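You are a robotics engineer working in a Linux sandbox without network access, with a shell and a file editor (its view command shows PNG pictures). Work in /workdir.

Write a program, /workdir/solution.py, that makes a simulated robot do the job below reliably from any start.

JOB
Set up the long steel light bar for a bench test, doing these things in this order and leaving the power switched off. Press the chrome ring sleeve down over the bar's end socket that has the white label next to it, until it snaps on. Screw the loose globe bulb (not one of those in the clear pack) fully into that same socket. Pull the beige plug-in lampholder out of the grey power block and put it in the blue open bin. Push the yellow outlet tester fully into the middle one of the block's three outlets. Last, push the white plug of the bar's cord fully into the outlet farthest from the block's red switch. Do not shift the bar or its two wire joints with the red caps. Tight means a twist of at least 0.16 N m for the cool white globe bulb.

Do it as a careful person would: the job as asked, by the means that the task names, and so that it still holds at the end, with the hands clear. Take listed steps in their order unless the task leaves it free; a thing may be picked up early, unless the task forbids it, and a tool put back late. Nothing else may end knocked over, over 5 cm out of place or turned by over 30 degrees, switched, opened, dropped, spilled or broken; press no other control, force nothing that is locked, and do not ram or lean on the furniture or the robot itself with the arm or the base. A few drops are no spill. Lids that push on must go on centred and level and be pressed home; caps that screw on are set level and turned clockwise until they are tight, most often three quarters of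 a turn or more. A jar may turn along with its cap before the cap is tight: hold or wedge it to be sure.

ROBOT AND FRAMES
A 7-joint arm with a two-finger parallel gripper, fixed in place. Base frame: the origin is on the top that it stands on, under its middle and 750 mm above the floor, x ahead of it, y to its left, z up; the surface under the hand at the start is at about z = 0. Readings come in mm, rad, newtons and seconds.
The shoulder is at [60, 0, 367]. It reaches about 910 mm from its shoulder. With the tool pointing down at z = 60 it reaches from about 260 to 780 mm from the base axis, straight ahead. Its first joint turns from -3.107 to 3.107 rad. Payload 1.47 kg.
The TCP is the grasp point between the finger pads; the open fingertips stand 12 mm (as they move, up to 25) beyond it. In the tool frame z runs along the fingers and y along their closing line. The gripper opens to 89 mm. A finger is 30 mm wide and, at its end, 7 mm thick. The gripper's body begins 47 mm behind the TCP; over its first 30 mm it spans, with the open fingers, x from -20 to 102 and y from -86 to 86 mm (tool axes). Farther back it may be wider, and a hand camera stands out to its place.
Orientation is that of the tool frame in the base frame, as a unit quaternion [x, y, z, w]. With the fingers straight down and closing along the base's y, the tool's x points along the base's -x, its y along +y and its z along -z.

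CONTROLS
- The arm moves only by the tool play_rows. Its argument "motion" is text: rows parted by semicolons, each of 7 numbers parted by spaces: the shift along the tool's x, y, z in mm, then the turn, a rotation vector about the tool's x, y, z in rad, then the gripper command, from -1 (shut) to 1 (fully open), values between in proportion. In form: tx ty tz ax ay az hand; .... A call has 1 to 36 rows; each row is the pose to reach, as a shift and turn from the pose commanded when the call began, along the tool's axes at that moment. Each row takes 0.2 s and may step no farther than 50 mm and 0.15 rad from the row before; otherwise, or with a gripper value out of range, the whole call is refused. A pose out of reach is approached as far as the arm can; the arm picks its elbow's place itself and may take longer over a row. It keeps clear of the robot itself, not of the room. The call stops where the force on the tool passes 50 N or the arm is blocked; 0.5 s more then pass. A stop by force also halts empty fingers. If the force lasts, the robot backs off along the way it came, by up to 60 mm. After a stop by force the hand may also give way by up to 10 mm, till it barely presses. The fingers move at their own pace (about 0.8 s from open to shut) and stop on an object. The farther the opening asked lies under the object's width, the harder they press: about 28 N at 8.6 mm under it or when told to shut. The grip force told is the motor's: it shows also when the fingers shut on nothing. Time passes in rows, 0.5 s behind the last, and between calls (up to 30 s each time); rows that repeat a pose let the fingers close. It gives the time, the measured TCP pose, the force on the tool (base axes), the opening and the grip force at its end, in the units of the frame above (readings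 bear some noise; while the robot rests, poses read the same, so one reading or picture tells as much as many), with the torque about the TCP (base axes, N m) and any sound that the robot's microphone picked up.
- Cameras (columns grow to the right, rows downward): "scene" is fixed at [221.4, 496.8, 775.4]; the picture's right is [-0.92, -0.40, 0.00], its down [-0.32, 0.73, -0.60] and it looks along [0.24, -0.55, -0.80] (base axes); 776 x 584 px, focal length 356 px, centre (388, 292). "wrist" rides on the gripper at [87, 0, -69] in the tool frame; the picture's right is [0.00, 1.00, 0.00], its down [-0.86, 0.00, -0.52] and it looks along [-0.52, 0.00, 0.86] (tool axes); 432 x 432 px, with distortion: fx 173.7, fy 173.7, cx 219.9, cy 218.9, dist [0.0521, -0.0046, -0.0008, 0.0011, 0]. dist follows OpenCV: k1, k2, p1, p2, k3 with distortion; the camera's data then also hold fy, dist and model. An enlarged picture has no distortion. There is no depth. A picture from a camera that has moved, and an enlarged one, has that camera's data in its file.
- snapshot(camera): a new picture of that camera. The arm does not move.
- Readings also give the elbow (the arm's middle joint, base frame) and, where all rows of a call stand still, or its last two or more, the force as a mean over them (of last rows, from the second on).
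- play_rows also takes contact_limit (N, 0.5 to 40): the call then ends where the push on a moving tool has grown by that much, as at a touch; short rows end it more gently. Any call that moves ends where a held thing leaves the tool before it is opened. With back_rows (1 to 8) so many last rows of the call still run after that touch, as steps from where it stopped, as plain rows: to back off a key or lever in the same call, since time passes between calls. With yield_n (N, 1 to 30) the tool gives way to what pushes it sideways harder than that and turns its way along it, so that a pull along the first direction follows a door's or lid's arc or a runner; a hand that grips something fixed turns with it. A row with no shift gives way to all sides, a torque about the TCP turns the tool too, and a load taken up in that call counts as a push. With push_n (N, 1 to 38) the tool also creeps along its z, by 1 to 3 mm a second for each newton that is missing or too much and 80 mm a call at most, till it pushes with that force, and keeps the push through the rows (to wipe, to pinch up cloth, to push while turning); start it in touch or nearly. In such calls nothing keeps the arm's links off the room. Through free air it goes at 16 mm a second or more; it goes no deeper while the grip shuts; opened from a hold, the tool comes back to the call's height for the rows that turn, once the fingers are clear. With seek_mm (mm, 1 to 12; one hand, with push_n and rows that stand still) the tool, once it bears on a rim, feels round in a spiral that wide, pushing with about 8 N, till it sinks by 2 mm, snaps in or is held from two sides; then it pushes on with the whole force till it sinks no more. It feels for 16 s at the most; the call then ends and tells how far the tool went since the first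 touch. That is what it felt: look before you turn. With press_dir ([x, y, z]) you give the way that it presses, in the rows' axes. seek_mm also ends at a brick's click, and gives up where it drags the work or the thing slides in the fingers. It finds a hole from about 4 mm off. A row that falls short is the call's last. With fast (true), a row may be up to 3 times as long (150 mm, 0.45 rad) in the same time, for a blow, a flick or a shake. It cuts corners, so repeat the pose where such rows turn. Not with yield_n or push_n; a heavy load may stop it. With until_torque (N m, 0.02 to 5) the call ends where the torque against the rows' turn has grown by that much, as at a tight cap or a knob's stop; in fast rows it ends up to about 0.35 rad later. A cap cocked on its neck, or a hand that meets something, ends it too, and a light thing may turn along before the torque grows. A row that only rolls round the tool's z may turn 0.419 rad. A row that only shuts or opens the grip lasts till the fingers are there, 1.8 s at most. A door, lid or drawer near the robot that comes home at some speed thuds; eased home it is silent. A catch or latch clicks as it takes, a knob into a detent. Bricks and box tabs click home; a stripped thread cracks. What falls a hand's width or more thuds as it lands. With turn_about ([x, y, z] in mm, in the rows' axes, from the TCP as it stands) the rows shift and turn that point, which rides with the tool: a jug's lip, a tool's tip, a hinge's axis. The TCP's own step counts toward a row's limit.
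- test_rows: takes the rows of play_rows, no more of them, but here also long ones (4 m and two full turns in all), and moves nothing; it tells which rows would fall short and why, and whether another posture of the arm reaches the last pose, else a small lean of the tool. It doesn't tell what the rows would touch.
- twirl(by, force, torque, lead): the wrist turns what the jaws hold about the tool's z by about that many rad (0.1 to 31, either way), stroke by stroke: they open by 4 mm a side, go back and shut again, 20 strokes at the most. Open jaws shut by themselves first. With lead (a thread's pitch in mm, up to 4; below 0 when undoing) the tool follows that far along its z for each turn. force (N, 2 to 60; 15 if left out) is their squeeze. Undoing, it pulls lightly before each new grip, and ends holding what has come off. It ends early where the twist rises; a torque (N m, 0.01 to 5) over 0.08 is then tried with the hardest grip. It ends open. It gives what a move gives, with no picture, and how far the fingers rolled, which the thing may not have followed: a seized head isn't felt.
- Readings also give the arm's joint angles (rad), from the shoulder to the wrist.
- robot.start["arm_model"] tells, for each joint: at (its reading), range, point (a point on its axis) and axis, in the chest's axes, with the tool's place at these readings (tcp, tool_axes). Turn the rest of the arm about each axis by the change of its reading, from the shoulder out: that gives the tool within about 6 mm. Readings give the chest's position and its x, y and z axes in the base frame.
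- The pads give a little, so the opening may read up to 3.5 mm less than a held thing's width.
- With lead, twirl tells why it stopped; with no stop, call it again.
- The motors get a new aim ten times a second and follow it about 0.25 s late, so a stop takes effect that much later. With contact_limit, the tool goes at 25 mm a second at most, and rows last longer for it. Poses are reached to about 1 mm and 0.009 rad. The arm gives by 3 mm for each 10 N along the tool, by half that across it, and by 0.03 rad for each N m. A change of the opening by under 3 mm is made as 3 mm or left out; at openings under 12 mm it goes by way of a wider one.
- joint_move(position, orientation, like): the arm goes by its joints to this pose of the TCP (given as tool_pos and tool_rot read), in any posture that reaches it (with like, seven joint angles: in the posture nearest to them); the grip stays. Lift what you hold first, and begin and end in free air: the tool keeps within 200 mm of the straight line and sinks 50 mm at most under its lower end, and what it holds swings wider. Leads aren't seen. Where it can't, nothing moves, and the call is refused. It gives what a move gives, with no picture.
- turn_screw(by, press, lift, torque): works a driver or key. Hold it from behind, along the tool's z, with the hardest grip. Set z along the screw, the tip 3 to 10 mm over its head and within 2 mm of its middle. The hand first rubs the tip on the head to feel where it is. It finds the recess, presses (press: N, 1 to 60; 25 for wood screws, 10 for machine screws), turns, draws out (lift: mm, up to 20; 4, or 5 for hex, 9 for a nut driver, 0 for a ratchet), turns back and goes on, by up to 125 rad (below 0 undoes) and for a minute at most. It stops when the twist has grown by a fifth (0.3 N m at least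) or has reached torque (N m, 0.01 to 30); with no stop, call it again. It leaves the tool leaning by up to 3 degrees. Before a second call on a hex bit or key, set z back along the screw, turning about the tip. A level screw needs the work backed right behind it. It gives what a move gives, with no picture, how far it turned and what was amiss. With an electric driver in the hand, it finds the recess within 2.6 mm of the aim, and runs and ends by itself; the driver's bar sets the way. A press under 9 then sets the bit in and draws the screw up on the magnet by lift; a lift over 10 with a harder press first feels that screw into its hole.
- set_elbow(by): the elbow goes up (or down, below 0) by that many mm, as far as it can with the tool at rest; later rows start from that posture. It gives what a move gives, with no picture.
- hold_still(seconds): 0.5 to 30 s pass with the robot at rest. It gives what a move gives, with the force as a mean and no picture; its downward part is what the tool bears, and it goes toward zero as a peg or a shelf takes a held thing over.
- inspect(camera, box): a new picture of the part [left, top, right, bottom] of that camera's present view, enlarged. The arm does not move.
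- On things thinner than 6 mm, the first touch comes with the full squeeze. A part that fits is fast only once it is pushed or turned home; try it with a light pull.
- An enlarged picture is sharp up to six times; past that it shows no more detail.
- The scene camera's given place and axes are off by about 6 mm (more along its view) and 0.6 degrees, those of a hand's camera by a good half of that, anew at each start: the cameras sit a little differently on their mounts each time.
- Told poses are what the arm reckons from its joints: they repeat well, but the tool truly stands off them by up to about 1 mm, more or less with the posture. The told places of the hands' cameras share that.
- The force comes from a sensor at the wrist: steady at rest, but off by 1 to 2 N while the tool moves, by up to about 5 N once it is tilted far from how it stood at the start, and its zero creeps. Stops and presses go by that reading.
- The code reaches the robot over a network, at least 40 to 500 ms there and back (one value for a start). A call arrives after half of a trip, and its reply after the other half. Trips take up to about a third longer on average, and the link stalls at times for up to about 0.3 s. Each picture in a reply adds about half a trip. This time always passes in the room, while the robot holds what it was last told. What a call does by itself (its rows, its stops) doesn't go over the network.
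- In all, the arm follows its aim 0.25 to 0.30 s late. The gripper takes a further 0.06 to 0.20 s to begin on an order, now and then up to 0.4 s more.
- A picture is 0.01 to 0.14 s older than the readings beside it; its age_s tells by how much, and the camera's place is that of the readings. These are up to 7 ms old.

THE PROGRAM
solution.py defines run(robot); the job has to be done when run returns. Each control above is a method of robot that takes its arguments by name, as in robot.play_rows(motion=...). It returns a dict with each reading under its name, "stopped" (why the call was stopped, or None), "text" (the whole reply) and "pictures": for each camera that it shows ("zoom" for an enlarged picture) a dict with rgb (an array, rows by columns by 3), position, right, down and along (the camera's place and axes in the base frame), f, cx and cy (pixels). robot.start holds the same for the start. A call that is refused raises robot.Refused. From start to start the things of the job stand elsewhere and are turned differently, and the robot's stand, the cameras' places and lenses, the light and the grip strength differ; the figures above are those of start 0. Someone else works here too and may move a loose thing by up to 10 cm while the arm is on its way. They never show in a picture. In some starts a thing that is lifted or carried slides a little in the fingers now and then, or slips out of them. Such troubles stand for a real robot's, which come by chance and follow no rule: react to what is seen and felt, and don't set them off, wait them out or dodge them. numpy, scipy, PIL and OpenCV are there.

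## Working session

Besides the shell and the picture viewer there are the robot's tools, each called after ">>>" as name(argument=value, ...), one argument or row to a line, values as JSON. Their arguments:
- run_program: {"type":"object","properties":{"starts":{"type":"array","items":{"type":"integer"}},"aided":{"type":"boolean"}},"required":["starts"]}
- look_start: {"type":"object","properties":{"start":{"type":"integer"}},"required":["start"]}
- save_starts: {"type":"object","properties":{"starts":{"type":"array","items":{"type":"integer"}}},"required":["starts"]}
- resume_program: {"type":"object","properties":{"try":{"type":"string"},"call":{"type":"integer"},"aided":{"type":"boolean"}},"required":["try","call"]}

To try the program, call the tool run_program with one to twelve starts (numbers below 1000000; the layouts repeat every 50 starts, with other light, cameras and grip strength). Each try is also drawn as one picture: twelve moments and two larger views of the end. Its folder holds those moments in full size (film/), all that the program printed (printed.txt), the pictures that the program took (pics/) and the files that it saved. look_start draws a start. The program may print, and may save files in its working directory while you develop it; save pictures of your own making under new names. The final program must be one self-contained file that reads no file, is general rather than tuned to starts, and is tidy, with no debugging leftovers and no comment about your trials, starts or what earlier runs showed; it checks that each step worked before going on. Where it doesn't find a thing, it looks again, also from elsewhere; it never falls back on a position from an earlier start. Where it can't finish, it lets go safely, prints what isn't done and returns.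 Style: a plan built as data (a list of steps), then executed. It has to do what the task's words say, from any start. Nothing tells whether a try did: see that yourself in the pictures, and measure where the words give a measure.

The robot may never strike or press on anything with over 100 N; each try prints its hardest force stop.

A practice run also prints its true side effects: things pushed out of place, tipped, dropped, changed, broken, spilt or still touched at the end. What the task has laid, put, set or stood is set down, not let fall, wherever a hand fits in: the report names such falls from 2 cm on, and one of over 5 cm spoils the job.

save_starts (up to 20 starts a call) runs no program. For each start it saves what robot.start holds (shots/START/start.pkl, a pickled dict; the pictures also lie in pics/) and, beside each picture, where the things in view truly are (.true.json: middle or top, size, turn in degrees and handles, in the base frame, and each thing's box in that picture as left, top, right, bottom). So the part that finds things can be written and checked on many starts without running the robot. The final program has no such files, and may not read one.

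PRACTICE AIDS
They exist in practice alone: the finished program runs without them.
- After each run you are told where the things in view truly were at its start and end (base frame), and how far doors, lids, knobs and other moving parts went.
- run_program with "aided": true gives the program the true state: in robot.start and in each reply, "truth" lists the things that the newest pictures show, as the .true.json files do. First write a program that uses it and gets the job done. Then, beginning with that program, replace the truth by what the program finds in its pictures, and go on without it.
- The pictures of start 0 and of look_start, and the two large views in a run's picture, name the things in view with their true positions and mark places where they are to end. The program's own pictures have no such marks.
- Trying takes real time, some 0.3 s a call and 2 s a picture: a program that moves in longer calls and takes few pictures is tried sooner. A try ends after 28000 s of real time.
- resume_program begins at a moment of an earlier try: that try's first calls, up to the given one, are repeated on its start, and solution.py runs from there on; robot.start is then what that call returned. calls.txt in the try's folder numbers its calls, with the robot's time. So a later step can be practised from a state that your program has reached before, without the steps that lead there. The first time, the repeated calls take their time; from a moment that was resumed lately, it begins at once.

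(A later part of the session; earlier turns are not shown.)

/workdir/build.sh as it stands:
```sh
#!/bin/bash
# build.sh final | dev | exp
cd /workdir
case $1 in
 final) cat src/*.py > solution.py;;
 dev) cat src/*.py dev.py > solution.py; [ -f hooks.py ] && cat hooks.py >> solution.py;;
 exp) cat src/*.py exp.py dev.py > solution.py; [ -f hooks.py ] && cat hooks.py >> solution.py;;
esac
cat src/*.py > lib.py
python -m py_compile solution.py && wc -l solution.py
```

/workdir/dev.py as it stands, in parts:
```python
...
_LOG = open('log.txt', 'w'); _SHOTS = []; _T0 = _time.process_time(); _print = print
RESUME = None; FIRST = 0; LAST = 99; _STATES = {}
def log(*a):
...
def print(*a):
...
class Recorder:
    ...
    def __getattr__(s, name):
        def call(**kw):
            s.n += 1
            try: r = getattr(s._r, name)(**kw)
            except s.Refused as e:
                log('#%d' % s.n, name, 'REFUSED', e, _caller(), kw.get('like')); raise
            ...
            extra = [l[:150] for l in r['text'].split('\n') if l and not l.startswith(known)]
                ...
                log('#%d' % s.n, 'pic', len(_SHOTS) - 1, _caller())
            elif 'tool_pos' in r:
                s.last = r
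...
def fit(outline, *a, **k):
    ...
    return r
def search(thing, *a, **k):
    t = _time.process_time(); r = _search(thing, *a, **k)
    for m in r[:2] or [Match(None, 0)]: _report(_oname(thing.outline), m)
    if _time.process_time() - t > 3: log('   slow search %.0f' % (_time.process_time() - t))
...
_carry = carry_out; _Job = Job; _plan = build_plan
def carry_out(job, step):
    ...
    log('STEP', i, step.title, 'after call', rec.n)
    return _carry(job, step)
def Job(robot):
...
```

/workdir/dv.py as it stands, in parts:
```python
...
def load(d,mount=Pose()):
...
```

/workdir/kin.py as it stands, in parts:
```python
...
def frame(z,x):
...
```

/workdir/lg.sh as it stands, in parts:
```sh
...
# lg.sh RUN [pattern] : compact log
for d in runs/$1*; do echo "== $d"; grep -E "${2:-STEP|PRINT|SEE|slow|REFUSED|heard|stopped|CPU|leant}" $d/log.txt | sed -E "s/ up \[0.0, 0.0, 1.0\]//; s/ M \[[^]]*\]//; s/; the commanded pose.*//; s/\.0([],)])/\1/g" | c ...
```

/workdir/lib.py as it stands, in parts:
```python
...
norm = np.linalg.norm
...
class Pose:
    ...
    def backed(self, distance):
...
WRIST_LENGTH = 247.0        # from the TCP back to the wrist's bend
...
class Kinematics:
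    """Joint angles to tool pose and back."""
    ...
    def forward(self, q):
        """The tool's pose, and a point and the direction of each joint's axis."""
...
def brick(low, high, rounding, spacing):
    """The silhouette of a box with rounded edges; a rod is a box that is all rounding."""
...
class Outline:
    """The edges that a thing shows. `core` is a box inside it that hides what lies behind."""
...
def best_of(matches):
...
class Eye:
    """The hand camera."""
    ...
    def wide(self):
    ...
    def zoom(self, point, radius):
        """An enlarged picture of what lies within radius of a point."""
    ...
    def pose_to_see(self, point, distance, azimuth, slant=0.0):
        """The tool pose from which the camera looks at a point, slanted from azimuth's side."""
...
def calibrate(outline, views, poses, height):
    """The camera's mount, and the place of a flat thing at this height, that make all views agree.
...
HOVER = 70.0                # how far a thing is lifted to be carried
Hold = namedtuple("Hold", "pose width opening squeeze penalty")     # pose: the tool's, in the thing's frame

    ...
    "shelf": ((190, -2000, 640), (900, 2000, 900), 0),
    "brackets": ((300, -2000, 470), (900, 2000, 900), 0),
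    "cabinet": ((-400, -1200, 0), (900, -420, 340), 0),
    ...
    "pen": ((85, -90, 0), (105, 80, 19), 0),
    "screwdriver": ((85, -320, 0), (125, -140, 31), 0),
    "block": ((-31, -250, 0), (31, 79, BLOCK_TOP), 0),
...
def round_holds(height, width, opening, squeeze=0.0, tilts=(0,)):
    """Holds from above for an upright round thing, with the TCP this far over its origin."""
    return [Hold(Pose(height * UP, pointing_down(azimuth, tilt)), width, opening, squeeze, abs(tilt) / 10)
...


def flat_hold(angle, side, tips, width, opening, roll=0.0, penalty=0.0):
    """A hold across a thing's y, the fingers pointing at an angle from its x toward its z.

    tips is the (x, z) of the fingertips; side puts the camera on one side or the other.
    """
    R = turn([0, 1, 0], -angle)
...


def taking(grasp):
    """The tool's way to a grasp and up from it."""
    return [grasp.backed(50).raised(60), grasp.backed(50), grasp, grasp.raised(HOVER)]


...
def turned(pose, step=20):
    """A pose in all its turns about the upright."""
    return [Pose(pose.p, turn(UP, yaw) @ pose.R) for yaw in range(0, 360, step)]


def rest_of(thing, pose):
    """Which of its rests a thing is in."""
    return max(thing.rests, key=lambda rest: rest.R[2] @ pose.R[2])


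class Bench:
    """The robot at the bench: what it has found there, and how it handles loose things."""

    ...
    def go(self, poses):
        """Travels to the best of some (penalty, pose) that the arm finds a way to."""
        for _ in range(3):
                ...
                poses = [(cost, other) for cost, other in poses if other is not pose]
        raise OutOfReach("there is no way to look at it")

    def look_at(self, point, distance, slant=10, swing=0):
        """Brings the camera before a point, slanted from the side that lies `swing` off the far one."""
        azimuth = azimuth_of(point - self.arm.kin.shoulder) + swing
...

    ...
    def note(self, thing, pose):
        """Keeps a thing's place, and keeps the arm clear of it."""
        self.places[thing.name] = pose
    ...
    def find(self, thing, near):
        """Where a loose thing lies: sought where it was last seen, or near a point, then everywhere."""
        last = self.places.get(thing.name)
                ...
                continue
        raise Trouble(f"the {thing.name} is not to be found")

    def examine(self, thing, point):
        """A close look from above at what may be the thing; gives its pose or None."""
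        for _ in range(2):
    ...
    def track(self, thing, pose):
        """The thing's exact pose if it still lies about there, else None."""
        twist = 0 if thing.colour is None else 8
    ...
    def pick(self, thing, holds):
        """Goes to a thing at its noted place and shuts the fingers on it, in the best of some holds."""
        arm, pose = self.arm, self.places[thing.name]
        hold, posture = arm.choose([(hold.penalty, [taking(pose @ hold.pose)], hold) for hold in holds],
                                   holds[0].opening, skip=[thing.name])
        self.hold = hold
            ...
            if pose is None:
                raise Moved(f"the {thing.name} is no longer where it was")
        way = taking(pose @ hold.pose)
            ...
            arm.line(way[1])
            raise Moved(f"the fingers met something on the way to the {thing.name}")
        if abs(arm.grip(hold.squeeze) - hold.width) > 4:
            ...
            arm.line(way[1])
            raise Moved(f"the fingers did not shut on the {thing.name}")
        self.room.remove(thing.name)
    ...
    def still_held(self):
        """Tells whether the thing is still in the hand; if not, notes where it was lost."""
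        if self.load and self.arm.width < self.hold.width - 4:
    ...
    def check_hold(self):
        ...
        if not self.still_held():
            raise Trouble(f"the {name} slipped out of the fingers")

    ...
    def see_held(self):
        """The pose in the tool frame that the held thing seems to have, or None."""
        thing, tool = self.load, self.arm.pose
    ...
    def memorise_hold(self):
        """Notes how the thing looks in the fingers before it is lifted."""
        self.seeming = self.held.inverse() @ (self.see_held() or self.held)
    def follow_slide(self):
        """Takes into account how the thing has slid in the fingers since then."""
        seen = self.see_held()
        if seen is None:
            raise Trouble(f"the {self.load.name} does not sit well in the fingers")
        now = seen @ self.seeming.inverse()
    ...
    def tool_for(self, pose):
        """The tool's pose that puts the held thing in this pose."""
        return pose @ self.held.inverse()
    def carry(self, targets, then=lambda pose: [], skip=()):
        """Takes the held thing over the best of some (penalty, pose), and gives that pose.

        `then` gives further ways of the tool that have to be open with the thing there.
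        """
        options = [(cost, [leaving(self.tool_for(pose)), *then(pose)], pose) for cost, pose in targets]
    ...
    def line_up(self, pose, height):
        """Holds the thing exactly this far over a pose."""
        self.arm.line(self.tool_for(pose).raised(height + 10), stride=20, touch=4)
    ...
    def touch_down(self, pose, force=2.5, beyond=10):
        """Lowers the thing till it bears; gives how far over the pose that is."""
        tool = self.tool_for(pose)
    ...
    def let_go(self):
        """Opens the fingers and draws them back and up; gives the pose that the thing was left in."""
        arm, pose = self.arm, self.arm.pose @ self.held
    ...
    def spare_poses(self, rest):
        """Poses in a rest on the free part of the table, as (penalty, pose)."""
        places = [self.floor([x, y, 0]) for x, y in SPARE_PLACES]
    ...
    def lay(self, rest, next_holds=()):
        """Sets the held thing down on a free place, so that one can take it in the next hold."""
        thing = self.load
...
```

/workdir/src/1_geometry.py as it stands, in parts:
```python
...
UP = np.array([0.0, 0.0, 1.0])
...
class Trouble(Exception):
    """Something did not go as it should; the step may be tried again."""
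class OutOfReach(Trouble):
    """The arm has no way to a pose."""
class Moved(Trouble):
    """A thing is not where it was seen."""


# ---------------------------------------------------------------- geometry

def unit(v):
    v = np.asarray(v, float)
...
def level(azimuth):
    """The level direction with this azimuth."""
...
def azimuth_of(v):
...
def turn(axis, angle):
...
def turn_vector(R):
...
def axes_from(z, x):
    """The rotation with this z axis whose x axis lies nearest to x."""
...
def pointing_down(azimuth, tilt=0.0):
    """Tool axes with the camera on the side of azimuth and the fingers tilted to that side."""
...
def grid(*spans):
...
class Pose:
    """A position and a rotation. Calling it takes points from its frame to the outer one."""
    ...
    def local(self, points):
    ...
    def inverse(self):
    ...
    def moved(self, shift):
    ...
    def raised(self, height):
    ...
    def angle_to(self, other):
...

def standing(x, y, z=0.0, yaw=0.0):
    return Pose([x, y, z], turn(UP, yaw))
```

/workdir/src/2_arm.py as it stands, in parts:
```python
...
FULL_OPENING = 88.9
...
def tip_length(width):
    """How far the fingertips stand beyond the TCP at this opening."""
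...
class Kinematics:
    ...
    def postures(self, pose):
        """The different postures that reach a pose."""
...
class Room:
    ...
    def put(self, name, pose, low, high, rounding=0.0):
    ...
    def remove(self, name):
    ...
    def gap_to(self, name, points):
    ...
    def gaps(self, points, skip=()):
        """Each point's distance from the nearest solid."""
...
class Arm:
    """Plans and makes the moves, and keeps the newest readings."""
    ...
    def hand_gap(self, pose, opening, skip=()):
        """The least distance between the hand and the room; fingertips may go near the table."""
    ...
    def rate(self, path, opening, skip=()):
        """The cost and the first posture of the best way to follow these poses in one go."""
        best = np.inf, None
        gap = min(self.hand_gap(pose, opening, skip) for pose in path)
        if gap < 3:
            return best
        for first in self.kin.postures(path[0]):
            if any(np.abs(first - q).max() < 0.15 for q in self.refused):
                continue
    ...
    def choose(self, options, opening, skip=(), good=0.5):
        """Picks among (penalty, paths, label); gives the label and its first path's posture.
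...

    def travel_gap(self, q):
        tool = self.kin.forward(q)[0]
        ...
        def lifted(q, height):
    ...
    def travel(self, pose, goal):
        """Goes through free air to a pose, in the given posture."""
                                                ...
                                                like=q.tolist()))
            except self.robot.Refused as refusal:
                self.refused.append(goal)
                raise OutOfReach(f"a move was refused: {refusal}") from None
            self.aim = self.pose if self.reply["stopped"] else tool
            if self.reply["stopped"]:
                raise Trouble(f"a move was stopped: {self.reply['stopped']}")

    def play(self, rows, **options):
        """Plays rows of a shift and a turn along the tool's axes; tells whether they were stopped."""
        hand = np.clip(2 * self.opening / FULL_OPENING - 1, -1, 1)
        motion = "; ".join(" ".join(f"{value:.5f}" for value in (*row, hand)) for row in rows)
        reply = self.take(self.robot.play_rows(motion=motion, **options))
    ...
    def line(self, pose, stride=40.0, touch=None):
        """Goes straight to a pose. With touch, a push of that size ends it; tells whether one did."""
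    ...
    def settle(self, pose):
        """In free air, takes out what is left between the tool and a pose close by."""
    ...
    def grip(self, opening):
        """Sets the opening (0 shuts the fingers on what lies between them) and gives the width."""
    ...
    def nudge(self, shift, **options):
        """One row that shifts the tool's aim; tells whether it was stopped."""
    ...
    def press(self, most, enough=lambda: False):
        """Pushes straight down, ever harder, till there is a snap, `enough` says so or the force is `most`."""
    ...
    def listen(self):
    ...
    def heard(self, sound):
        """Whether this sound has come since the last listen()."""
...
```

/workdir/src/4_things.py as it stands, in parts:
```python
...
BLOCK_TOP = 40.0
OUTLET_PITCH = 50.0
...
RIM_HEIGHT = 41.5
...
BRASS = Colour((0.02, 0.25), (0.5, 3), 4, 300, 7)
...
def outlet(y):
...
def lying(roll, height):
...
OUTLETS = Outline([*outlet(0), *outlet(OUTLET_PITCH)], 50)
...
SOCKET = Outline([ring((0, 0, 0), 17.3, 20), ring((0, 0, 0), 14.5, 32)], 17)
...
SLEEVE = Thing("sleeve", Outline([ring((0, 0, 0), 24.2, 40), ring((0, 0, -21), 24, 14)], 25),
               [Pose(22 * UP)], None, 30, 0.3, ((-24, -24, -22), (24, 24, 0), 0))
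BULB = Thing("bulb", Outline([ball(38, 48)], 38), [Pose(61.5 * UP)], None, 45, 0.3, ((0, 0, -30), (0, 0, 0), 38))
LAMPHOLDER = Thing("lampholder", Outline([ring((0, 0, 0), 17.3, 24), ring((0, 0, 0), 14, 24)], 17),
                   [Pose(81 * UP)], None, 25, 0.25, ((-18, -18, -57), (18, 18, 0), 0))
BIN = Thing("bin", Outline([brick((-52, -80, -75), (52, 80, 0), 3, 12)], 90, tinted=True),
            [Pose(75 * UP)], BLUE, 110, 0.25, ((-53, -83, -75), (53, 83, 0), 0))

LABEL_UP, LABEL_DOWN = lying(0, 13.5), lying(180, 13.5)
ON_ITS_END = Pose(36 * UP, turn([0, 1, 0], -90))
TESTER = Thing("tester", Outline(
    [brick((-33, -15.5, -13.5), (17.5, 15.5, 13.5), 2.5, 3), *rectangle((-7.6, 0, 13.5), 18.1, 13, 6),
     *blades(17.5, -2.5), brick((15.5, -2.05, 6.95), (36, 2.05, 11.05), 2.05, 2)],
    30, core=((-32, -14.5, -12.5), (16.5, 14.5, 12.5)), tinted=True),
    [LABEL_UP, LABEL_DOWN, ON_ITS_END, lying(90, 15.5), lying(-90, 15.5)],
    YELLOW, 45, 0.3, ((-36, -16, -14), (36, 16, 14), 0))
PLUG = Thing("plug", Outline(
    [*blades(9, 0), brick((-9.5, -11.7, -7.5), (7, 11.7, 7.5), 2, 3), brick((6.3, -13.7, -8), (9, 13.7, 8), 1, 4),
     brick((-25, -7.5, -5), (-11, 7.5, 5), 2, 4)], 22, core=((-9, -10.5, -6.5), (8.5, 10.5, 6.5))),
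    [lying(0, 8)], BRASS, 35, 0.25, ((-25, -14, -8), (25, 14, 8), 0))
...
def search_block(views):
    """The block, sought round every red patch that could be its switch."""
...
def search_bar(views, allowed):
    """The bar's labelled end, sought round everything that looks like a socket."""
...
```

View /workdir/v/s.png

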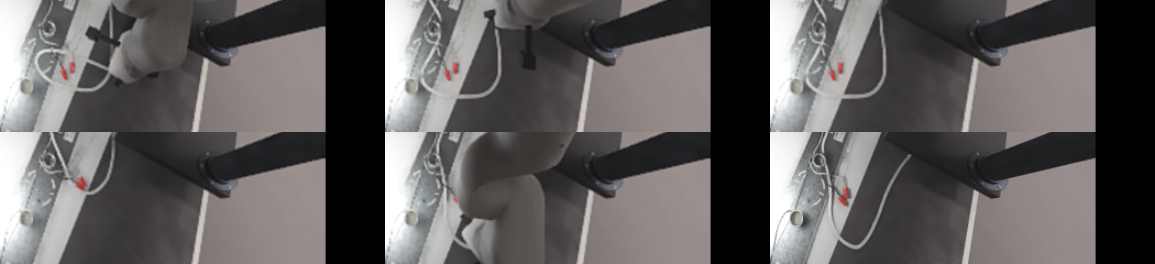

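```bash
cd /workdir && grep -h REFUSED runs/052*/log.txt | cut -c1-330 | head -3; grep -n -B1 -A1 "touch_down" runs/052_start2/log.txt | grep -E "sleeve|PRINT" | sed -E "s/; the commanded pose.*//" | cut -c1-260 | head -20; grep -E "SEE (SOCKET|SLEEVE)|HELD sleeve" runs/052_start2/log.txt | cut -c1-170 | head -24
```

```text
#183 joint_move REFUSED it found no way there; nothing moved bin_lampholder>carry>travel [-0.37130111167280533, -0.1483693123883667, 0.692998520506633, 2.628383153852206, -1.1650573802828192, -0.12077951055931346, 1.5504398258738894]
100-#72 play_ press_sleeve>line_up>line t98 [280.8 603.2  80.7] F [-1.   0.  -0.2] M [0.02, -0.12, -0.03] w 49.5 q [1.38, 0.79, -0.19, 1.93, -0.25, -0.08, 0.48] 
101:#73 play_ press_sleeve>touch_down>line t101 [280.4 603.2  62.3] F [-0.9  0.4  0.4] M [-0.08, -0.07, -0.05] w 49.5 q [1.38, 0.84, -0.2, 1.91, -0.24, -0.11, 0.49] ["stopped in row 12: the force on the tool changed by as much as was asked
102-PRINT While trying to press the sleeve onto the labelled socket: the sleeve caught on the socket's rim.
141-#104 play_ press_sleeve>line_up>line t146 [281.2 602.8  80.7] F [-0.1  0.1  0.1] M [-0.02, -0.01, 0.01] w 49.9 q [1.2, 0.91, 0.02, 1.41, -0.02, 0.82, -1.56] 
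142:#105 play_ press_sleeve>touch_down>line t150 [281.6 602.6  56.1] F [-0.4 -0.6  0.4] M [0.01, 0.0, 0.01] w 49.9 q [1.22, 0.96, 0.0, 1.4, -0.0, 0.78, -1.57] ["stopped in row 16: the force on the tool changed by as much as was asked
143-#106 play_ press_sleeve>line t151 [281.4 602.8  72.4] F [-0.2  0.3  0. ] M [-0.05, -0.03, 0.0] w 49.9 q [1.22, 0.93, 0.0, 1.41, -0.0, 0.8, -1.57] 
   SEE SOCKET 0.68 [280.6 603.2  41.5] yaw 6 up [0.0, 0.0, 1.0] TRUE [([279.0, 603.0, 17.0], None, None)]
   SEE SLEEVE 0.45 [442.6 658.9  22. ] yaw 0 up [0.0, 0.0, 1.0] TRUE [([448.0, 677.0, 11.0], -90.0, 0)]
   SEE SLEEVE 0.31 [232.6 815.   22. ] yaw 0 up [0.0, 0.0, 1.0] TRUE [([448.0, 677.0, 11.0], -90.0, 0)]
   SEE SLEEVE 0.56 [448.7 675.9  22. ] yaw 0 up [0.0, 0.0, 1.0] TRUE [([448.0, 677.0, 11.0], -90.0, 0)]
   SEE SLEEVE 0.55 [449.2 675.8  22. ] yaw 0 up [0.0, 0.0, 1.0] TRUE [([448.0, 677.0, 11.0], -90.0, 0)]
   SEE SLEEVE 0.58 [449.1 676.2  22. ] yaw 0 up [0.0, 0.0, 1.0] TRUE [([448.0, 677.0, 11.0], -90.0, 0)]
   SEE SLEEVE 0.51 [449.5 675.7  21.6] yaw 0 up [0.02, 0.02, 1.0] TRUE [([448.0, 676.0, 11.0], -90.0, 0)]
   HELD sleeve true [-0.8 -0.5 -0.5] 0 seen [-0.2  0.7  0.3] deg 1.7 down [-0.5 -0.   0.9]
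   SEE SLEEVE 0.52 [281.6 602.9  80.1] yaw 20 up [0.02, 0.02, 1.0] TRUE [([280.0, 603.0, 69.0], -70.0, 0)]
   HELD sleeve true [-0.6 -0.9 -0.2] 0 seen [ 0.   0.6 -0. ] deg 1.9 down [-0.5  0.   0.9]
   SEE SOCKET 0.69 [280.8 603.2  41.5] yaw 6 up [0.0, 0.0, 1.0] TRUE [([279.0, 603.0, 17.0], None, None)]
   SEE SLEEVE 0.53 [350.2 424.5  22. ] yaw 0 up [0.0, 0.0, 1.0] TRUE [([349.0, 425.0, 11.0], -90.0, 0)]
   SEE SLEEVE 0.52 [350.1 424.2  22. ] yaw 0 up [0.0, 0.0, 1.0] TRUE [([349.0, 425.0, 11.0], -90.0, 0)]
   SEE SLEEVE 0.60 [350.5 424.7  22. ] yaw 0 up [0.0, 0.0, 1.0] TRUE [([349.0, 425.0, 11.0], -90.0, 0)]
   SEE SLEEVE 0.59 [350.8 425.6  21.8] yaw -0 up [0.01, -0.0, 1.0] TRUE [([349.0, 426.0, 11.0], -90.0, 0)]
   HELD sleeve true [ 1.8  0.5 -0. ] 0 seen [0.  0.7 0.2] deg -0.4 down [0. 0. 1.]
   SEE SLEEVE 0.49 [281.2 603.9  79.9] yaw -0 up [0.03, -0.01, 1.0] TRUE [([280.0, 604.0, 69.0], -90.0, 0)]
   HELD sleeve true [1.2 0.2 0.2] 0 seen [-0.   0.6  0.3] deg -1.9 down [-0. -0.  1.]
   SEE SOCKET 0.56 [280.9 605.1  41.5] yaw 6 up [0.0, 0.0, 1.0] TRUE [([280.0, 605.0, 17.0], None, None)]
```

```bash
cd /workdir && python - <<'E'
import pickle,glob,numpy as np
from lib import *
np.set_printoptions(precision=2,suppress=True,linewidth=200)
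s=pickle.load(open(sorted(glob.glob('shots/*/start.pkl'))[0],'rb'))
k=Kinematics(s); print(k.low,k.high)
for q4 in (0.82,2.6,2.8,2.9,3.0,3.06):
    q=np.array([0,0,0,q4,0,1,0.]); t,P,A=k.forward(q); print(q4,norm(t.backed(WRIST_LENGTH).p-k.shoulder))
print(len(glob.glob('shots/*')), sorted(int(x.split('/')[1]) for x in glob.glob('shots/*')))
E
cat tab3.py | head -20
```

```text
[-3.05 -2.02 -3.05  0.82 -3.05 -1.66 -3.05] [3.05 2.06 3.05 3.06 3.05 3.11 3.05]
0.82 709.933260749371
2.6 363.8001503291355
2.8 304.6681948482048
2.9 274.93310491936916
3.0 245.5105423484337
3.06 228.19875176310214
35 [0, 1, 2, 3, 4, 5, 6, 7, 8, 9, 10, 11, 12, 13, 14, 15, 16, 17, 18, 19, 20, 21, 22, 23, 24, 25, 26, 27, 28, 29, 30, 31, 32, 33, 34]
import json,glob,pickle,numpy as np
names=['fourth lampholder','chrome socket sleeve','cool white globe bulb','outlet tester','extension cord plug','middle bench outlet','parts bin']
alln=set()
for s in range(35):
    d={}
    for f in glob.glob(f'shots/{s}/pics/*.true.json'):
        for t in json.load(open(f))['things']:
            if 'centre' in t: d[t['name']]=t; alln.add(t['name'])
    st=pickle.load(open(f'shots/{s}/start.pkl','rb'))
    def f(n):
        t=[v for k,v in d.items() if n in k]
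        if not t: return '-'.ljust(16)
        t=t[0]; return ('%d,%d/%s'%(t['centre'][0],t['centre'][1],int(t['yaw']) if 'yaw' in t else '')).ljust(16)
    print('%2d'%s,*[f(n) for n in ['fourth','sleeve','cool white','tester','cord plug','middle b','parts bin']],np.round(st['tool_pos']),np.round(st['pictures']['scene']['position']))
print(alln)
st=pickle.load(open('shots/0/start.pkl','rb')); print(st.keys()); print(st['pictures']['wrist'].keys()); print(st['arm_model'])
```

```bash
cd /workdir && cp -r src src_v1 && python - <<'E'
import re
def sub(path, old, new, count=1):
    s=open(path).read()
    assert old in s, (path, old[:60])
    open(path,'w').write(s.replace(old,new,count))

sub('src/1_geometry.py','''    """A thing is not where it was seen."""
''','''    """A thing is not where it was seen."""


class BadHold(Trouble):
    """A thing has to be laid down and taken anew."""
''')
sub('src/1_geometry.py','''def standing(x, y, z=0.0, yaw=0.0):
    return Pose([x, y, z], turn(UP, yaw))
''','''def standing(x, y, z=0.0, yaw=0.0):
    return Pose([x, y, z], turn(UP, yaw))


def curve(start, points, end, step=50):
    """Poses from start to end by way of some points, turning evenly as they go."""
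    corners = np.array([start.p, *points, end.p])
    marks = np.r_[0, np.cumsum(norm(np.diff(corners, axis=0), axis=1) + 1e-6)]
    whole = turn_vector(start.R.T @ end.R)
    return [Pose([np.interp(share * marks[-1], marks, values) for values in corners.T],
                 start.R @ Rotation.from_rotvec(share * whole).as_matrix())
            for share in np.linspace(0, 1, int(max(marks[-1] / step, norm(whole) / 0.3)) + 2)[1:]]
''')
sub('src/2_arm.py','''        for first in self.kin.postures(path[0]):
''','''        for first in [self.q] if path[0] is self.pose else self.kin.postures(path[0]):
''')
sub('src/2_arm.py','''        gap = min(self.hand_gap(pose, opening, skip) for pose in path)
''','''        gap = min(self.hand_gap(pose, opening, skip) for pose in path if pose is not self.pose)
''')
sub('src/2_arm.py','''    def travel_gap(self, q):''','''    def leant(self, tips, R, axis=None):
        """The tool with its fingertips at a point, leant about an axis as far as the arm's reach calls for."""
        axis = np.cross(UP, tips - self.kin.shoulder) if axis is None else axis
        for lean in sorted(range(-60, 61, 3), key=abs):
            tool = Pose(tips, turn(axis, lean) @ R).backed(tip_length(18)).raised(15 * abs(level(lean)[1]))
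            if 290 < norm(tool.backed(WRIST_LENGTH).p - self.kin.shoulder) < 695:
                break
        return tool

    def travel_gap(self, q):''')
sub('src/2_arm.py','''            except self.robot.Refused as refusal:
                self.refused.append(goal)
                raise OutOfReach(f"a move was refused: {refusal}") from None
            self.aim = self.pose if self.reply["stopped"] else tool
''','''                self.aim = self.pose if self.reply["stopped"] else tool
            except self.robot.Refused as refusal:
                way = [self.pose, *curve(self.pose, [], tool)]
                if self.rate(way, self.width)[1] is None:
                    self.refused.append(goal)
                    raise OutOfReach(f"a move was refused: {refusal}") from None
                self.line(tool, stride=25)
''')
sub('src/4_things.py','''

def search(thing''','''CORD = Outline([brick((-3, -25, -1), (3, 25, 5), 2.6, 3)], 25)


def search(thing''')
E
cat > src/5_bench.py <<'E'


# ---------------------------------------------------------------- looking, taking and laying down

HOVER = 70.0                # how far a thing is lifted to be carried
Hold = namedtuple("Hold", "pose width opening squeeze penalty")     # pose: the tool's, in the thing's frame

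# Furniture and clutter as (low corner, high corner, rounding), from the table under the block's origin.
FURNITURE = {
    "wall": ((440, -2000, 0), (900, 2000, 2000), 0),
    "shelf": ((190, -2000, 640), (900, 2000, 900), 0),
    "brackets": ((300, -2000, 470), (900, 2000, 900), 0),
    "cabinet": ((-400, -1200, 0), (900, -420, 340), 0),
    "mirror": ((320, 170, 0), (900, 1000, 600), 0),
    "lamp": ((142, 801, 400), (142, 1100, 400), 100),
    "dish": ((265, -45, 0), (435, 125, 42), 0),
    "pen": ((85, -90, 0), (105, 80, 19), 0),
    "screwdriver": ((85, -320, 0), (125, -140, 31), 0),
    "block": ((-31, -250, 0), (31, 79, BLOCK_TOP), 0),
}
LOOKOUTS = [(130, -200), (130, 50), (130, 300), (130, 550), (-130, 570), (-40, 300)]
SPARE_PLACES = [(180, 300), (190, 230), (110, 270), (120, 190), (200, 160), (230, 340), (110, 350)]


def round_holds(height, width, opening, squeeze=0.0, tilts=(0,)):
    """Holds from above for an upright round thing, with the TCP this far over its origin."""
    return [Hold(Pose(height * UP, pointing_down(azimuth, tilt)), width, opening, squeeze, abs(tilt) / 10)
            for tilt in tilts for azimuth in range(0, 360, 20)]


def flat_hold(angle, side, tips, width, opening, roll=0.0, penalty=0.0):
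    """A hold across a thing's y, the fingers pointing at an angle from its x toward its z.

    tips is the (x, z) of the fingertips; side puts the camera on one side or the other.
    """
    R = turn([0, 1, 0], -angle)
    pose = Pose((tips[0], 0, tips[1]), axes_from(R[:, 0], side * R[:, 2])).backed(tip_length(width))
    return Hold(Pose(R=turn([1, 0, 0], roll)) @ pose, width, opening, 0.0, penalty)


def taking(grasp):
    """The tool's way to a grasp and up from it."""
    return [grasp.backed(50).raised(60), grasp.backed(50), grasp, grasp.raised(HOVER)]


def leaving(grasp):
    return taking(grasp)[::-1]


def turned(pose, step=20):
    """A pose in all its turns about the upright."""
    return [Pose(pose.p, turn(UP, yaw) @ pose.R) for yaw in range(0, 360, step)]


def rest_of(thing, pose):
    """Which of its rests a thing is in."""
    return max(thing.rests, key=lambda rest: rest.R[2] @ pose.R[2])


class Bench:
    """The robot at the bench: what it has found there, and how it handles loose things."""

    def __init__(self, robot):
        self.arm = Arm(robot)
        self.eye, self.room = Eye(self.arm), self.arm.room
        self.block = self.floor = self.bar = None
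        self.places = {}        # where each loose thing was last seen
        self.load = None        # the thing in the hand,
        self.hold = None        # how it was taken,
        self.held = None        # its pose in the tool frame,
        self.seeming = None     # and how far from that pose the camera showed it

    # Looking

    def go(self, poses):
        """Travels to the best of some (penalty, pose) that the arm finds a way to."""
        for _ in range(3):
            pose, posture = self.arm.choose([(cost, [[pose]], pose) for cost, pose in poses], self.arm.width)
            try:
                return self.arm.travel(pose, posture)
            except OutOfReach:
                poses = [(cost, other) for cost, other in poses if other is not pose]
        raise OutOfReach("there is no way to look at it")

    def overlook(self, azimuth):
        """Brings the hand high over the table, at about this azimuth."""
        below = self.arm.kin.shoulder * (1, 1, 0)
        self.go([(abs(aside) / 15 + out / 60 + lower / 60,
                  Pose(below + (334 + out) * level(azimuth + aside) + (311 - lower) * UP,
                       pointing_down(azimuth + aside, 15)))
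                 for aside in (0, 10, -10, 20, -20) for out in (0, 60) for lower in (0, 40, 80, 120)])

    def look_at(self, point, distance, slant=10, swing=0):
        """Brings the camera before a point, slanted from the side that lies `swing` off the far one."""
        azimuth = azimuth_of(point - self.arm.kin.shoulder) + swing
        self.go([(abs(aside) / 60 + abs(over) / 15 + farther / 30,
                  self.eye.pose_to_see(point, distance + farther, azimuth + aside, slant + over))
                 for aside in range(-150, 181, 30) for over in (0, 10, 20, 30, -15, -30, -45) for farther in (0, 60)])

    def on_bench(self, point):
        x, y, _ = self.floor.local(point)
        return -330 < x < 320 and -420 < y < 720 and self.room.gap_to("stand", point) > 0

    def note(self, thing, pose):
        """Keeps a thing's place, and keeps the arm clear of it."""
        self.places[thing.name] = pose
        self.room.put(thing.name, pose, *thing.bulk)

    def find(self, thing, near):
        """Where a loose thing lies: sought where it was last seen, or near a point, then everywhere."""
        last = self.places.get(thing.name)
        if last and (pose := self.examine(thing, last.p)):
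            return pose
        start = near if last is None else last.p
        lookouts = sorted((self.floor([x, y, 0]) for x, y in LOOKOUTS), key=lambda point: norm(point - start))
        for centre in [start, *lookouts]:
            centre = np.r_[centre[:2], thing.rests[0].p[2]]
            try:
                self.look_at(centre, 300)
            except OutOfReach:
                continue
            views = [self.eye.zoom(centre, 140)] if thing.colour is BRASS else [self.eye.wide()]
            for match in search(thing, views, centre, 280, self.on_bench)[:2]:
                if match.score > 0.6 * thing.least and (pose := self.examine(thing, match.pose.p)):
                    return pose
        raise Trouble(f"the {thing.name} is not to be found")

    def examine(self, thing, point):
        """A close look from above at what may be the thing; gives its pose or None."""
        for _ in range(2):
            try:
                self.look_at(point, 130 + 1.5 * thing.radius, slant=0)
            except OutOfReach:
                break
            best = best_of(search(thing, [self.eye.zoom(point, thing.radius + 25)], point, 20, self.on_bench))
            if best.score < thing.least:
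                break
            if norm((best.pose.p - point)[:2]) < 22:
                self.note(thing, best.pose)
                return best.pose
            point = best.pose.p
        return None

    def track(self, thing, pose):
        """The thing's exact pose if it still lies about there, else None."""
        twist = 0 if thing.colour is None else 8
        view = self.eye.zoom(pose.p, thing.radius + 5)
        best = fit(thing.outline, [view], pose, (4, 4, 0, 0, 0, twist), 1.5, keep=2)[0]
        if best.score < thing.least:
            return None
        self.note(thing, best.pose)
        return best.pose

    def stands_in(self, thing, seat):
        """Whether a thing that was let go or lost over a seat is seen to stand in it."""
        last = self.places.get(thing.name)
        if self.load or last is None or norm((last.p - seat.p)[:2]) > 25:
            return False
        self.look_at(seat.p, 190, slant=30)
        best = fit(thing.outline, [self.eye.zoom(seat.p, thing.radius + 15)], seat.raised(7), (3, 3, 9, 0, 0, 0), 1.5)[0]
        if best.score > 0.7 * thing.least:
            self.note(thing, best.pose)
        return best.score > 0.7 * thing.least

    # Taking

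    def pick(self, thing, holds, then=lambda grasp: []):
        """Goes to a thing at its noted place and shuts the fingers on it, in the best of some holds.

        `then` gives the poses that the tool has to reach after the lift.
        """
        arm, pose = self.arm, self.places[thing.name]
        options = [(hold.penalty, [taking(pose @ hold.pose) + then(pose @ hold.pose)], hold) for hold in holds]
        hold, posture = arm.choose(options, holds[0].opening, skip=[thing.name])
        self.hold = hold
        arm.travel(taking(pose @ hold.pose)[0], posture)
        arm.grip(hold.opening)
        for stop in 0, 1:
            arm.line(taking(pose @ hold.pose)[stop])
            pose = self.track(thing, pose)
            if pose is None:
                raise Moved(f"the {thing.name} is no longer where it was")
        way = taking(pose @ hold.pose)
        arm.settle(way[1])
        if arm.line(way[2], stride=8, touch=5) and norm(arm.pose.p - way[2].p) > 3:
            arm.line(way[1])
            raise Moved(f"the fingers met something on the way to the {thing.name}")
        if abs(arm.grip(hold.squeeze) - hold.width) > 4:
            arm.grip(hold.opening)
            arm.line(way[1])
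            raise Moved(f"the fingers did not shut on the {thing.name}")
        self.room.remove(thing.name)
        self.load, self.hold = thing, hold._replace(width=arm.width)
        self.held = hold.pose.inverse().moved((pose.p - (arm.pose @ hold.pose.inverse()).p) @ arm.pose.R * (1, 0, 1))

    def still_held(self):
        """Tells whether the thing is still in the hand; if not, notes where it was lost."""
        if self.load and self.arm.width < self.hold.width - 4:
            below = (self.arm.pose @ self.held).p * (1, 1, 0)
            self.places[self.load.name], self.load = self.load.rests[0].moved(below), None
        return self.load is not None

    def check_hold(self):
        name = self.load.name
        if not self.still_held():
            raise Trouble(f"the {name} slipped out of the fingers")

    def lift(self, height=HOVER):
        self.arm.line(self.arm.pose.raised(height), stride=20)
        self.check_hold()

    def see_held(self):
        """The pose in the tool frame that the held thing seems to have, or None."""
        thing, tool = self.load, self.arm.pose
        view = self.eye.zoom(tool(self.held.p), thing.radius + 5)
        view.clear[:] = 1       # what lies between the fingers is never hidden by them
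        reach = 0 if thing.colour is None else 8, 1, 10, 0, 0 if thing is BULB else 15, 0
        upright = axes_from(-UP, np.cross(UP, tool.R[:, 1]))
        best = fit(thing.outline, [view], tool @ self.held, reach, 1.5, axes=upright)[0]
        return tool.inverse() @ best.pose if best.score > 0.8 * thing.least else None

    def memorise_hold(self):
        """Notes how the thing looks in the fingers before it is lifted."""
        self.seeming = self.held.inverse() @ (self.see_held() or self.held)

    def follow_slide(self):
        """Takes into account how the thing has slid in the fingers since then."""
        seen = self.see_held()
        if seen is None:
            raise BadHold(f"the {self.load.name} does not sit well in the fingers")
        now = seen @ self.seeming.inverse()
        if norm(now.p - self.held.p) > 2 or now.angle_to(self.held) > 3.5:
            self.held = now

    # Laying down

    def tool_for(self, pose):
        """The tool's pose that puts the held thing in this pose."""
        return pose @ self.held.inverse()

    def tow(self, way):
        """Takes the held thing along straight lines through some poses of the tool."""
        for pose in way:
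            stopped = self.arm.line(pose, stride=15)
            self.check_hold()
            if stopped:
                raise Trouble(f"the {self.load.name} is caught on something")

    def carry(self, targets, then=lambda pose: [], skip=()):
        """Takes the held thing over the best of some (penalty, pose), and gives that pose.

        `then` gives further ways of the tool that have to be open with the thing there.
        """
        options = [(cost, [leaving(self.tool_for(pose)), *then(pose)], pose) for cost, pose in targets]
        pose, posture = self.arm.choose(options, self.hold.opening, skip)
        try:
            self.arm.travel(self.tool_for(pose).raised(HOVER), posture)
        finally:
            self.check_hold()
        return pose

    def line_up(self, pose, height):
        """Holds the thing exactly this far over a pose."""
        self.arm.line(self.tool_for(pose).raised(height + 10), stride=20, touch=4)
        self.check_hold()
        self.follow_slide()
        self.arm.line(self.tool_for(pose).raised(height), stride=10, touch=3)
        self.arm.settle(self.tool_for(pose).raised(height))

    def touch_down(self, pose, force=2.5, beyond=10):
        """Lowers the thing till it bears; gives how far over the pose that is."""
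        tool = self.tool_for(pose)
        self.arm.line(tool.raised(-beyond), stride=2, touch=force)
        self.check_hold()
        return self.arm.pose.p[2] - tool.p[2]

    def sink_into(self, seat, play):
        """Lowers the thing onto a round seat, and tries a little aside for as long as it bears on the rim."""
        for shift in [0, *(size * level(azimuth) for size in (play, 2 * play) for azimuth in range(0, 864, 144))]:
            pose = seat.moved(shift)
            self.arm.settle(Pose(np.r_[self.tool_for(pose).p[:2], self.arm.pose.p[2]], self.tool_for(pose).R))
            if self.touch_down(pose, force=3) < 5:
                return
            self.arm.nudge(5 * UP)
        raise BadHold(f"the {self.load.name} keeps catching on the socket's rim")

    def let_go(self):
        """Opens the fingers and draws them back and up; gives the pose that the thing was left in."""
        arm, pose = self.arm, self.arm.pose @ self.held
        arm.grip(self.hold.opening)
        self.note(self.load, pose)
        self.load = None
        for stop in leaving(arm.pose)[2:]:
            arm.line(stop, stride=25)
        return pose

    def set_down(self, pose):
        """Lowers the held thing to a pose on the table and leaves it there."""
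        thing = self.load
        self.arm.line(self.tool_for(pose).raised(20), stride=20, touch=4)
        self.touch_down(pose)
        left = self.let_go()
        self.note(thing, Pose(np.r_[left.p[:2], pose.p[2]], pose.R))

    def spare_poses(self, rest):
        """Poses in a rest on the free part of the table, as (penalty, pose)."""
        places = [self.floor([x, y, 0]) for x, y in SPARE_PLACES]
        free = [place for place in places if self.room.gaps(place[None], skip=["table"])[0] > 55]
        return [(i / 5, pose) for i, place in enumerate(free) for pose in turned(rest.moved(place), 30)]

    def lay(self, rest, next_holds=()):
        """Sets the held thing down on a free place, so that one can take it in the next hold."""
        def retaking(pose):
            return [taking(pose @ hold.pose) for hold in next_holds[:1]]

        self.set_down(self.carry(self.spare_poses(rest), retaking))
E
cat > src/6_job.py <<'E'


# ---------------------------------------------------------------- the job

def tester_holds(angle, tips, roll=0.0, sides=(-1,)):
    """Holds of the tester; rolled by a quarter turn, they go across its thinner way."""
    width = 27 if roll % 180 else 31
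    return [flat_hold(angle, side, tips, width, width + 22, roll) for side in sides]


def in_outlet(y, front, facing):
    """The pose, in the block's frame, of a thing whose point `front` is pushed home onto an outlet."""
    return Pose((0, y, 0), axes_from(np.array([facing, 0.0, 0.0]), -UP)) @ Pose(-np.array(front))


SLEEVE_HOLDS = round_holds(11, 49.5, 66, tilts=(0, 10, 20, 30))
BULB_HOLDS = round_holds(5, 76.5, FULL_OPENING, squeeze=70)
LAMPHOLDER_HOLDS = round_holds(-11, 35, 52, tilts=(0, 10, -10, 20, -20, 30, -30))
BULB_PITCH = 3.6
BULB_TWIST = 0.26           # N m; well over what counts as tight

# The tester goes in from a hold that it can be taken in only when it lies label down. For each way
# that it may lie: the holds that turn it toward that, how it then lies, and holds that only move it.
TESTER_INSERTING = tester_holds(29, (-4, -1.5))
TESTER_TURNS = {
    ON_ITS_END: (tester_holds(123, (-16, -1.5)), LABEL_DOWN, tester_holds(180, (-16, 0), 0, (1, -1))),
    LABEL_DOWN: (TESTER_INSERTING, None, tester_holds(-90, (-12, -9), 180, (1, -1))),
    **{rest: (tester_holds(-147, (-16, 1.5), roll), ON_ITS_END, tester_holds(-90, (-12, -9), roll, (1, -1)))
       for rest, roll in ((LABEL_UP, 0), (ON_ONE_SIDE, -90), (ON_OTHER_SIDE, 90))},
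}

PLUG_INSERTING = [flat_hold(-27, 1, (-2, 6), 23, 36)]
PLUG_FROM_ABOVE = [flat_hold(-90, side, (0, abs(roll) / 3 - 5), 23, 31, roll, abs(roll) / 8 + (side < 0))
                   for side in (1, -1) for roll in (0, 8, -8, 16, -16, 24, -24)]

# The cord runs under the two wires and round their caps, so it has to be drawn out low and from
# slack. Its ways are given as (x, y, heading) in the bar's frame.
PLUG_CROSSING = [(-148, 113, 34), (-80, 91, 74), (10, 81, 84), (108, 80, 70)]
PLUG_DRAWING = [(120, 0), (90, -130)]
CORD_LOOP = [(-178, 156, 92), (-166, 200, 84), (-154, 244, 79), (-138, 288, 73), (-120, 331, 69), (-110, 381, 66),
             (-105, 431, 66)]
CORD_SLACK = 320.0
CORD_WIDTH = 4.9

# What is pushed into an outlet: its seat, its prongs' length, how far its back lies behind its
# origin, and the opening with which the fingers come down on that back.
Insert = namedtuple("Insert", "thing seat prongs back opening")
TESTER_INSERT = Insert(TESTER, in_outlet(0, (17.5, 0, -2.5), -1), 18.5, 36, 0)
PLUG_INSERT = Insert(PLUG, in_outlet(OUTLET_PITCH, (9, 0, 0), 1), 16, 25, 30)


class Job(Bench):
    """The steps of the job. Each raises Trouble unless it has seen or felt that it worked."""

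    def __init__(self, robot):
        super().__init__(robot)
        self.blows = 0          # pushes made on the sleeve
        self.screwed = 0.0      # rad that the bulb has been turned by
        self.pulled = False     # whether the lampholder has left its outlet
        self.slack = 0.0        # how much cord has been paid out

    # Getting to know the bench

    def survey(self):
        """Finds the block and the bar from high above."""
        views = []
        self.room.put("things", Pose(), (150, -900, 0), (900, 900, 130))
        self.room.put("shelf", Pose(), (380, -900, 640), (900, 900, 900))
        sweep = [-50, 10, 65] if azimuth_of(self.arm.pose.p) < 10 else [65, 10, -50]
        for azimuth in [*sweep, 90, 40, -20, -80]:
            try:
                self.overlook(azimuth)
            except OutOfReach:
                continue
            views.append(self.eye.wide())
            if len(views) >= 3 and (block := search_block(views)).score > 0.35:
                self.set_block(block.pose)
                if (bar := search_bar(views, self.on_bench)).score > 0.25:
                    self.set_bar(bar.pose)
                    return self.room.put("things", self.floor, (90, -420, 0), (320, 720, 100))
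        raise Trouble("the power block and the light bar are not both to be found")

    def set_block(self, pose):
        self.block, self.floor = pose, standing(*pose.p[:2], 0, pose.yaw)
        for name, solid in FURNITURE.items():
            self.room.put(name, self.floor, *solid)
        self.note(LAMPHOLDER, LAMPHOLDER.rests[0].moved(self.floor([0, -OUTLET_PITCH, 0])))

    def set_bar(self, pose):
        self.bar = pose
        self.room.put("bar", pose, (-53, -23.5, -RIM_HEIGHT), (53, 460, 20 - RIM_HEIGHT))
        self.room.put("sockets", pose, (-10, 0, -RIM_HEIGHT), (10, 440, -10), 10)

    def by_bar(self, x, y, height=0.0):
        """A point given in the bar's frame, at a height over the table."""
        return self.bar([x, y, height - RIM_HEIGHT])

    def learn_mount(self):
        """Looks at the two free outlets from five sides, which fixes their place and the camera's mount."""
        middle, views, poses = self.block([0, OUTLET_PITCH / 2, 0]), [], []
        for distance, slant, swing in (260, 20, 0), (190, 30, 70), (170, 10, 0), (190, 30, -70), (260, 35, 130):
            try:
                self.look_at(middle, distance, slant, swing)
            except OutOfReach:
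                continue
            view = self.eye.zoom(middle, 60)
            match = fit(OUTLETS, [view], poses[-1] if poses else self.block, (12, 12, 2, 0, 0, 2), 1.5)[0]
            if match.score > 0.4:
                views.append(view), poses.append(match.pose)
        if len(views) < 3:
            raise Trouble("the outlets are not clearly seen")
        self.eye.mount, block = calibrate(OUTLETS, views, poses, BLOCK_TOP)
        self.set_block(block)

    def find_loose_things(self):
        """Finds what stands about, so that the hand can go low round it."""
        self.find(BIN, self.floor([200, -30, 0]))
        self.find(TESTER, self.floor([100, 150, 0]))
        self.find(BULB, self.by_bar(120, -120))
        self.room.remove("things")

    def find_socket(self):
        """The exact place of the labelled socket, from close above."""
        self.look_at(self.bar.p, 190)
        match = fit(SOCKET, [self.eye.zoom(self.bar.p, 45)], self.bar, (15, 15, 0, 0, 0, 0), 1.5)[0]
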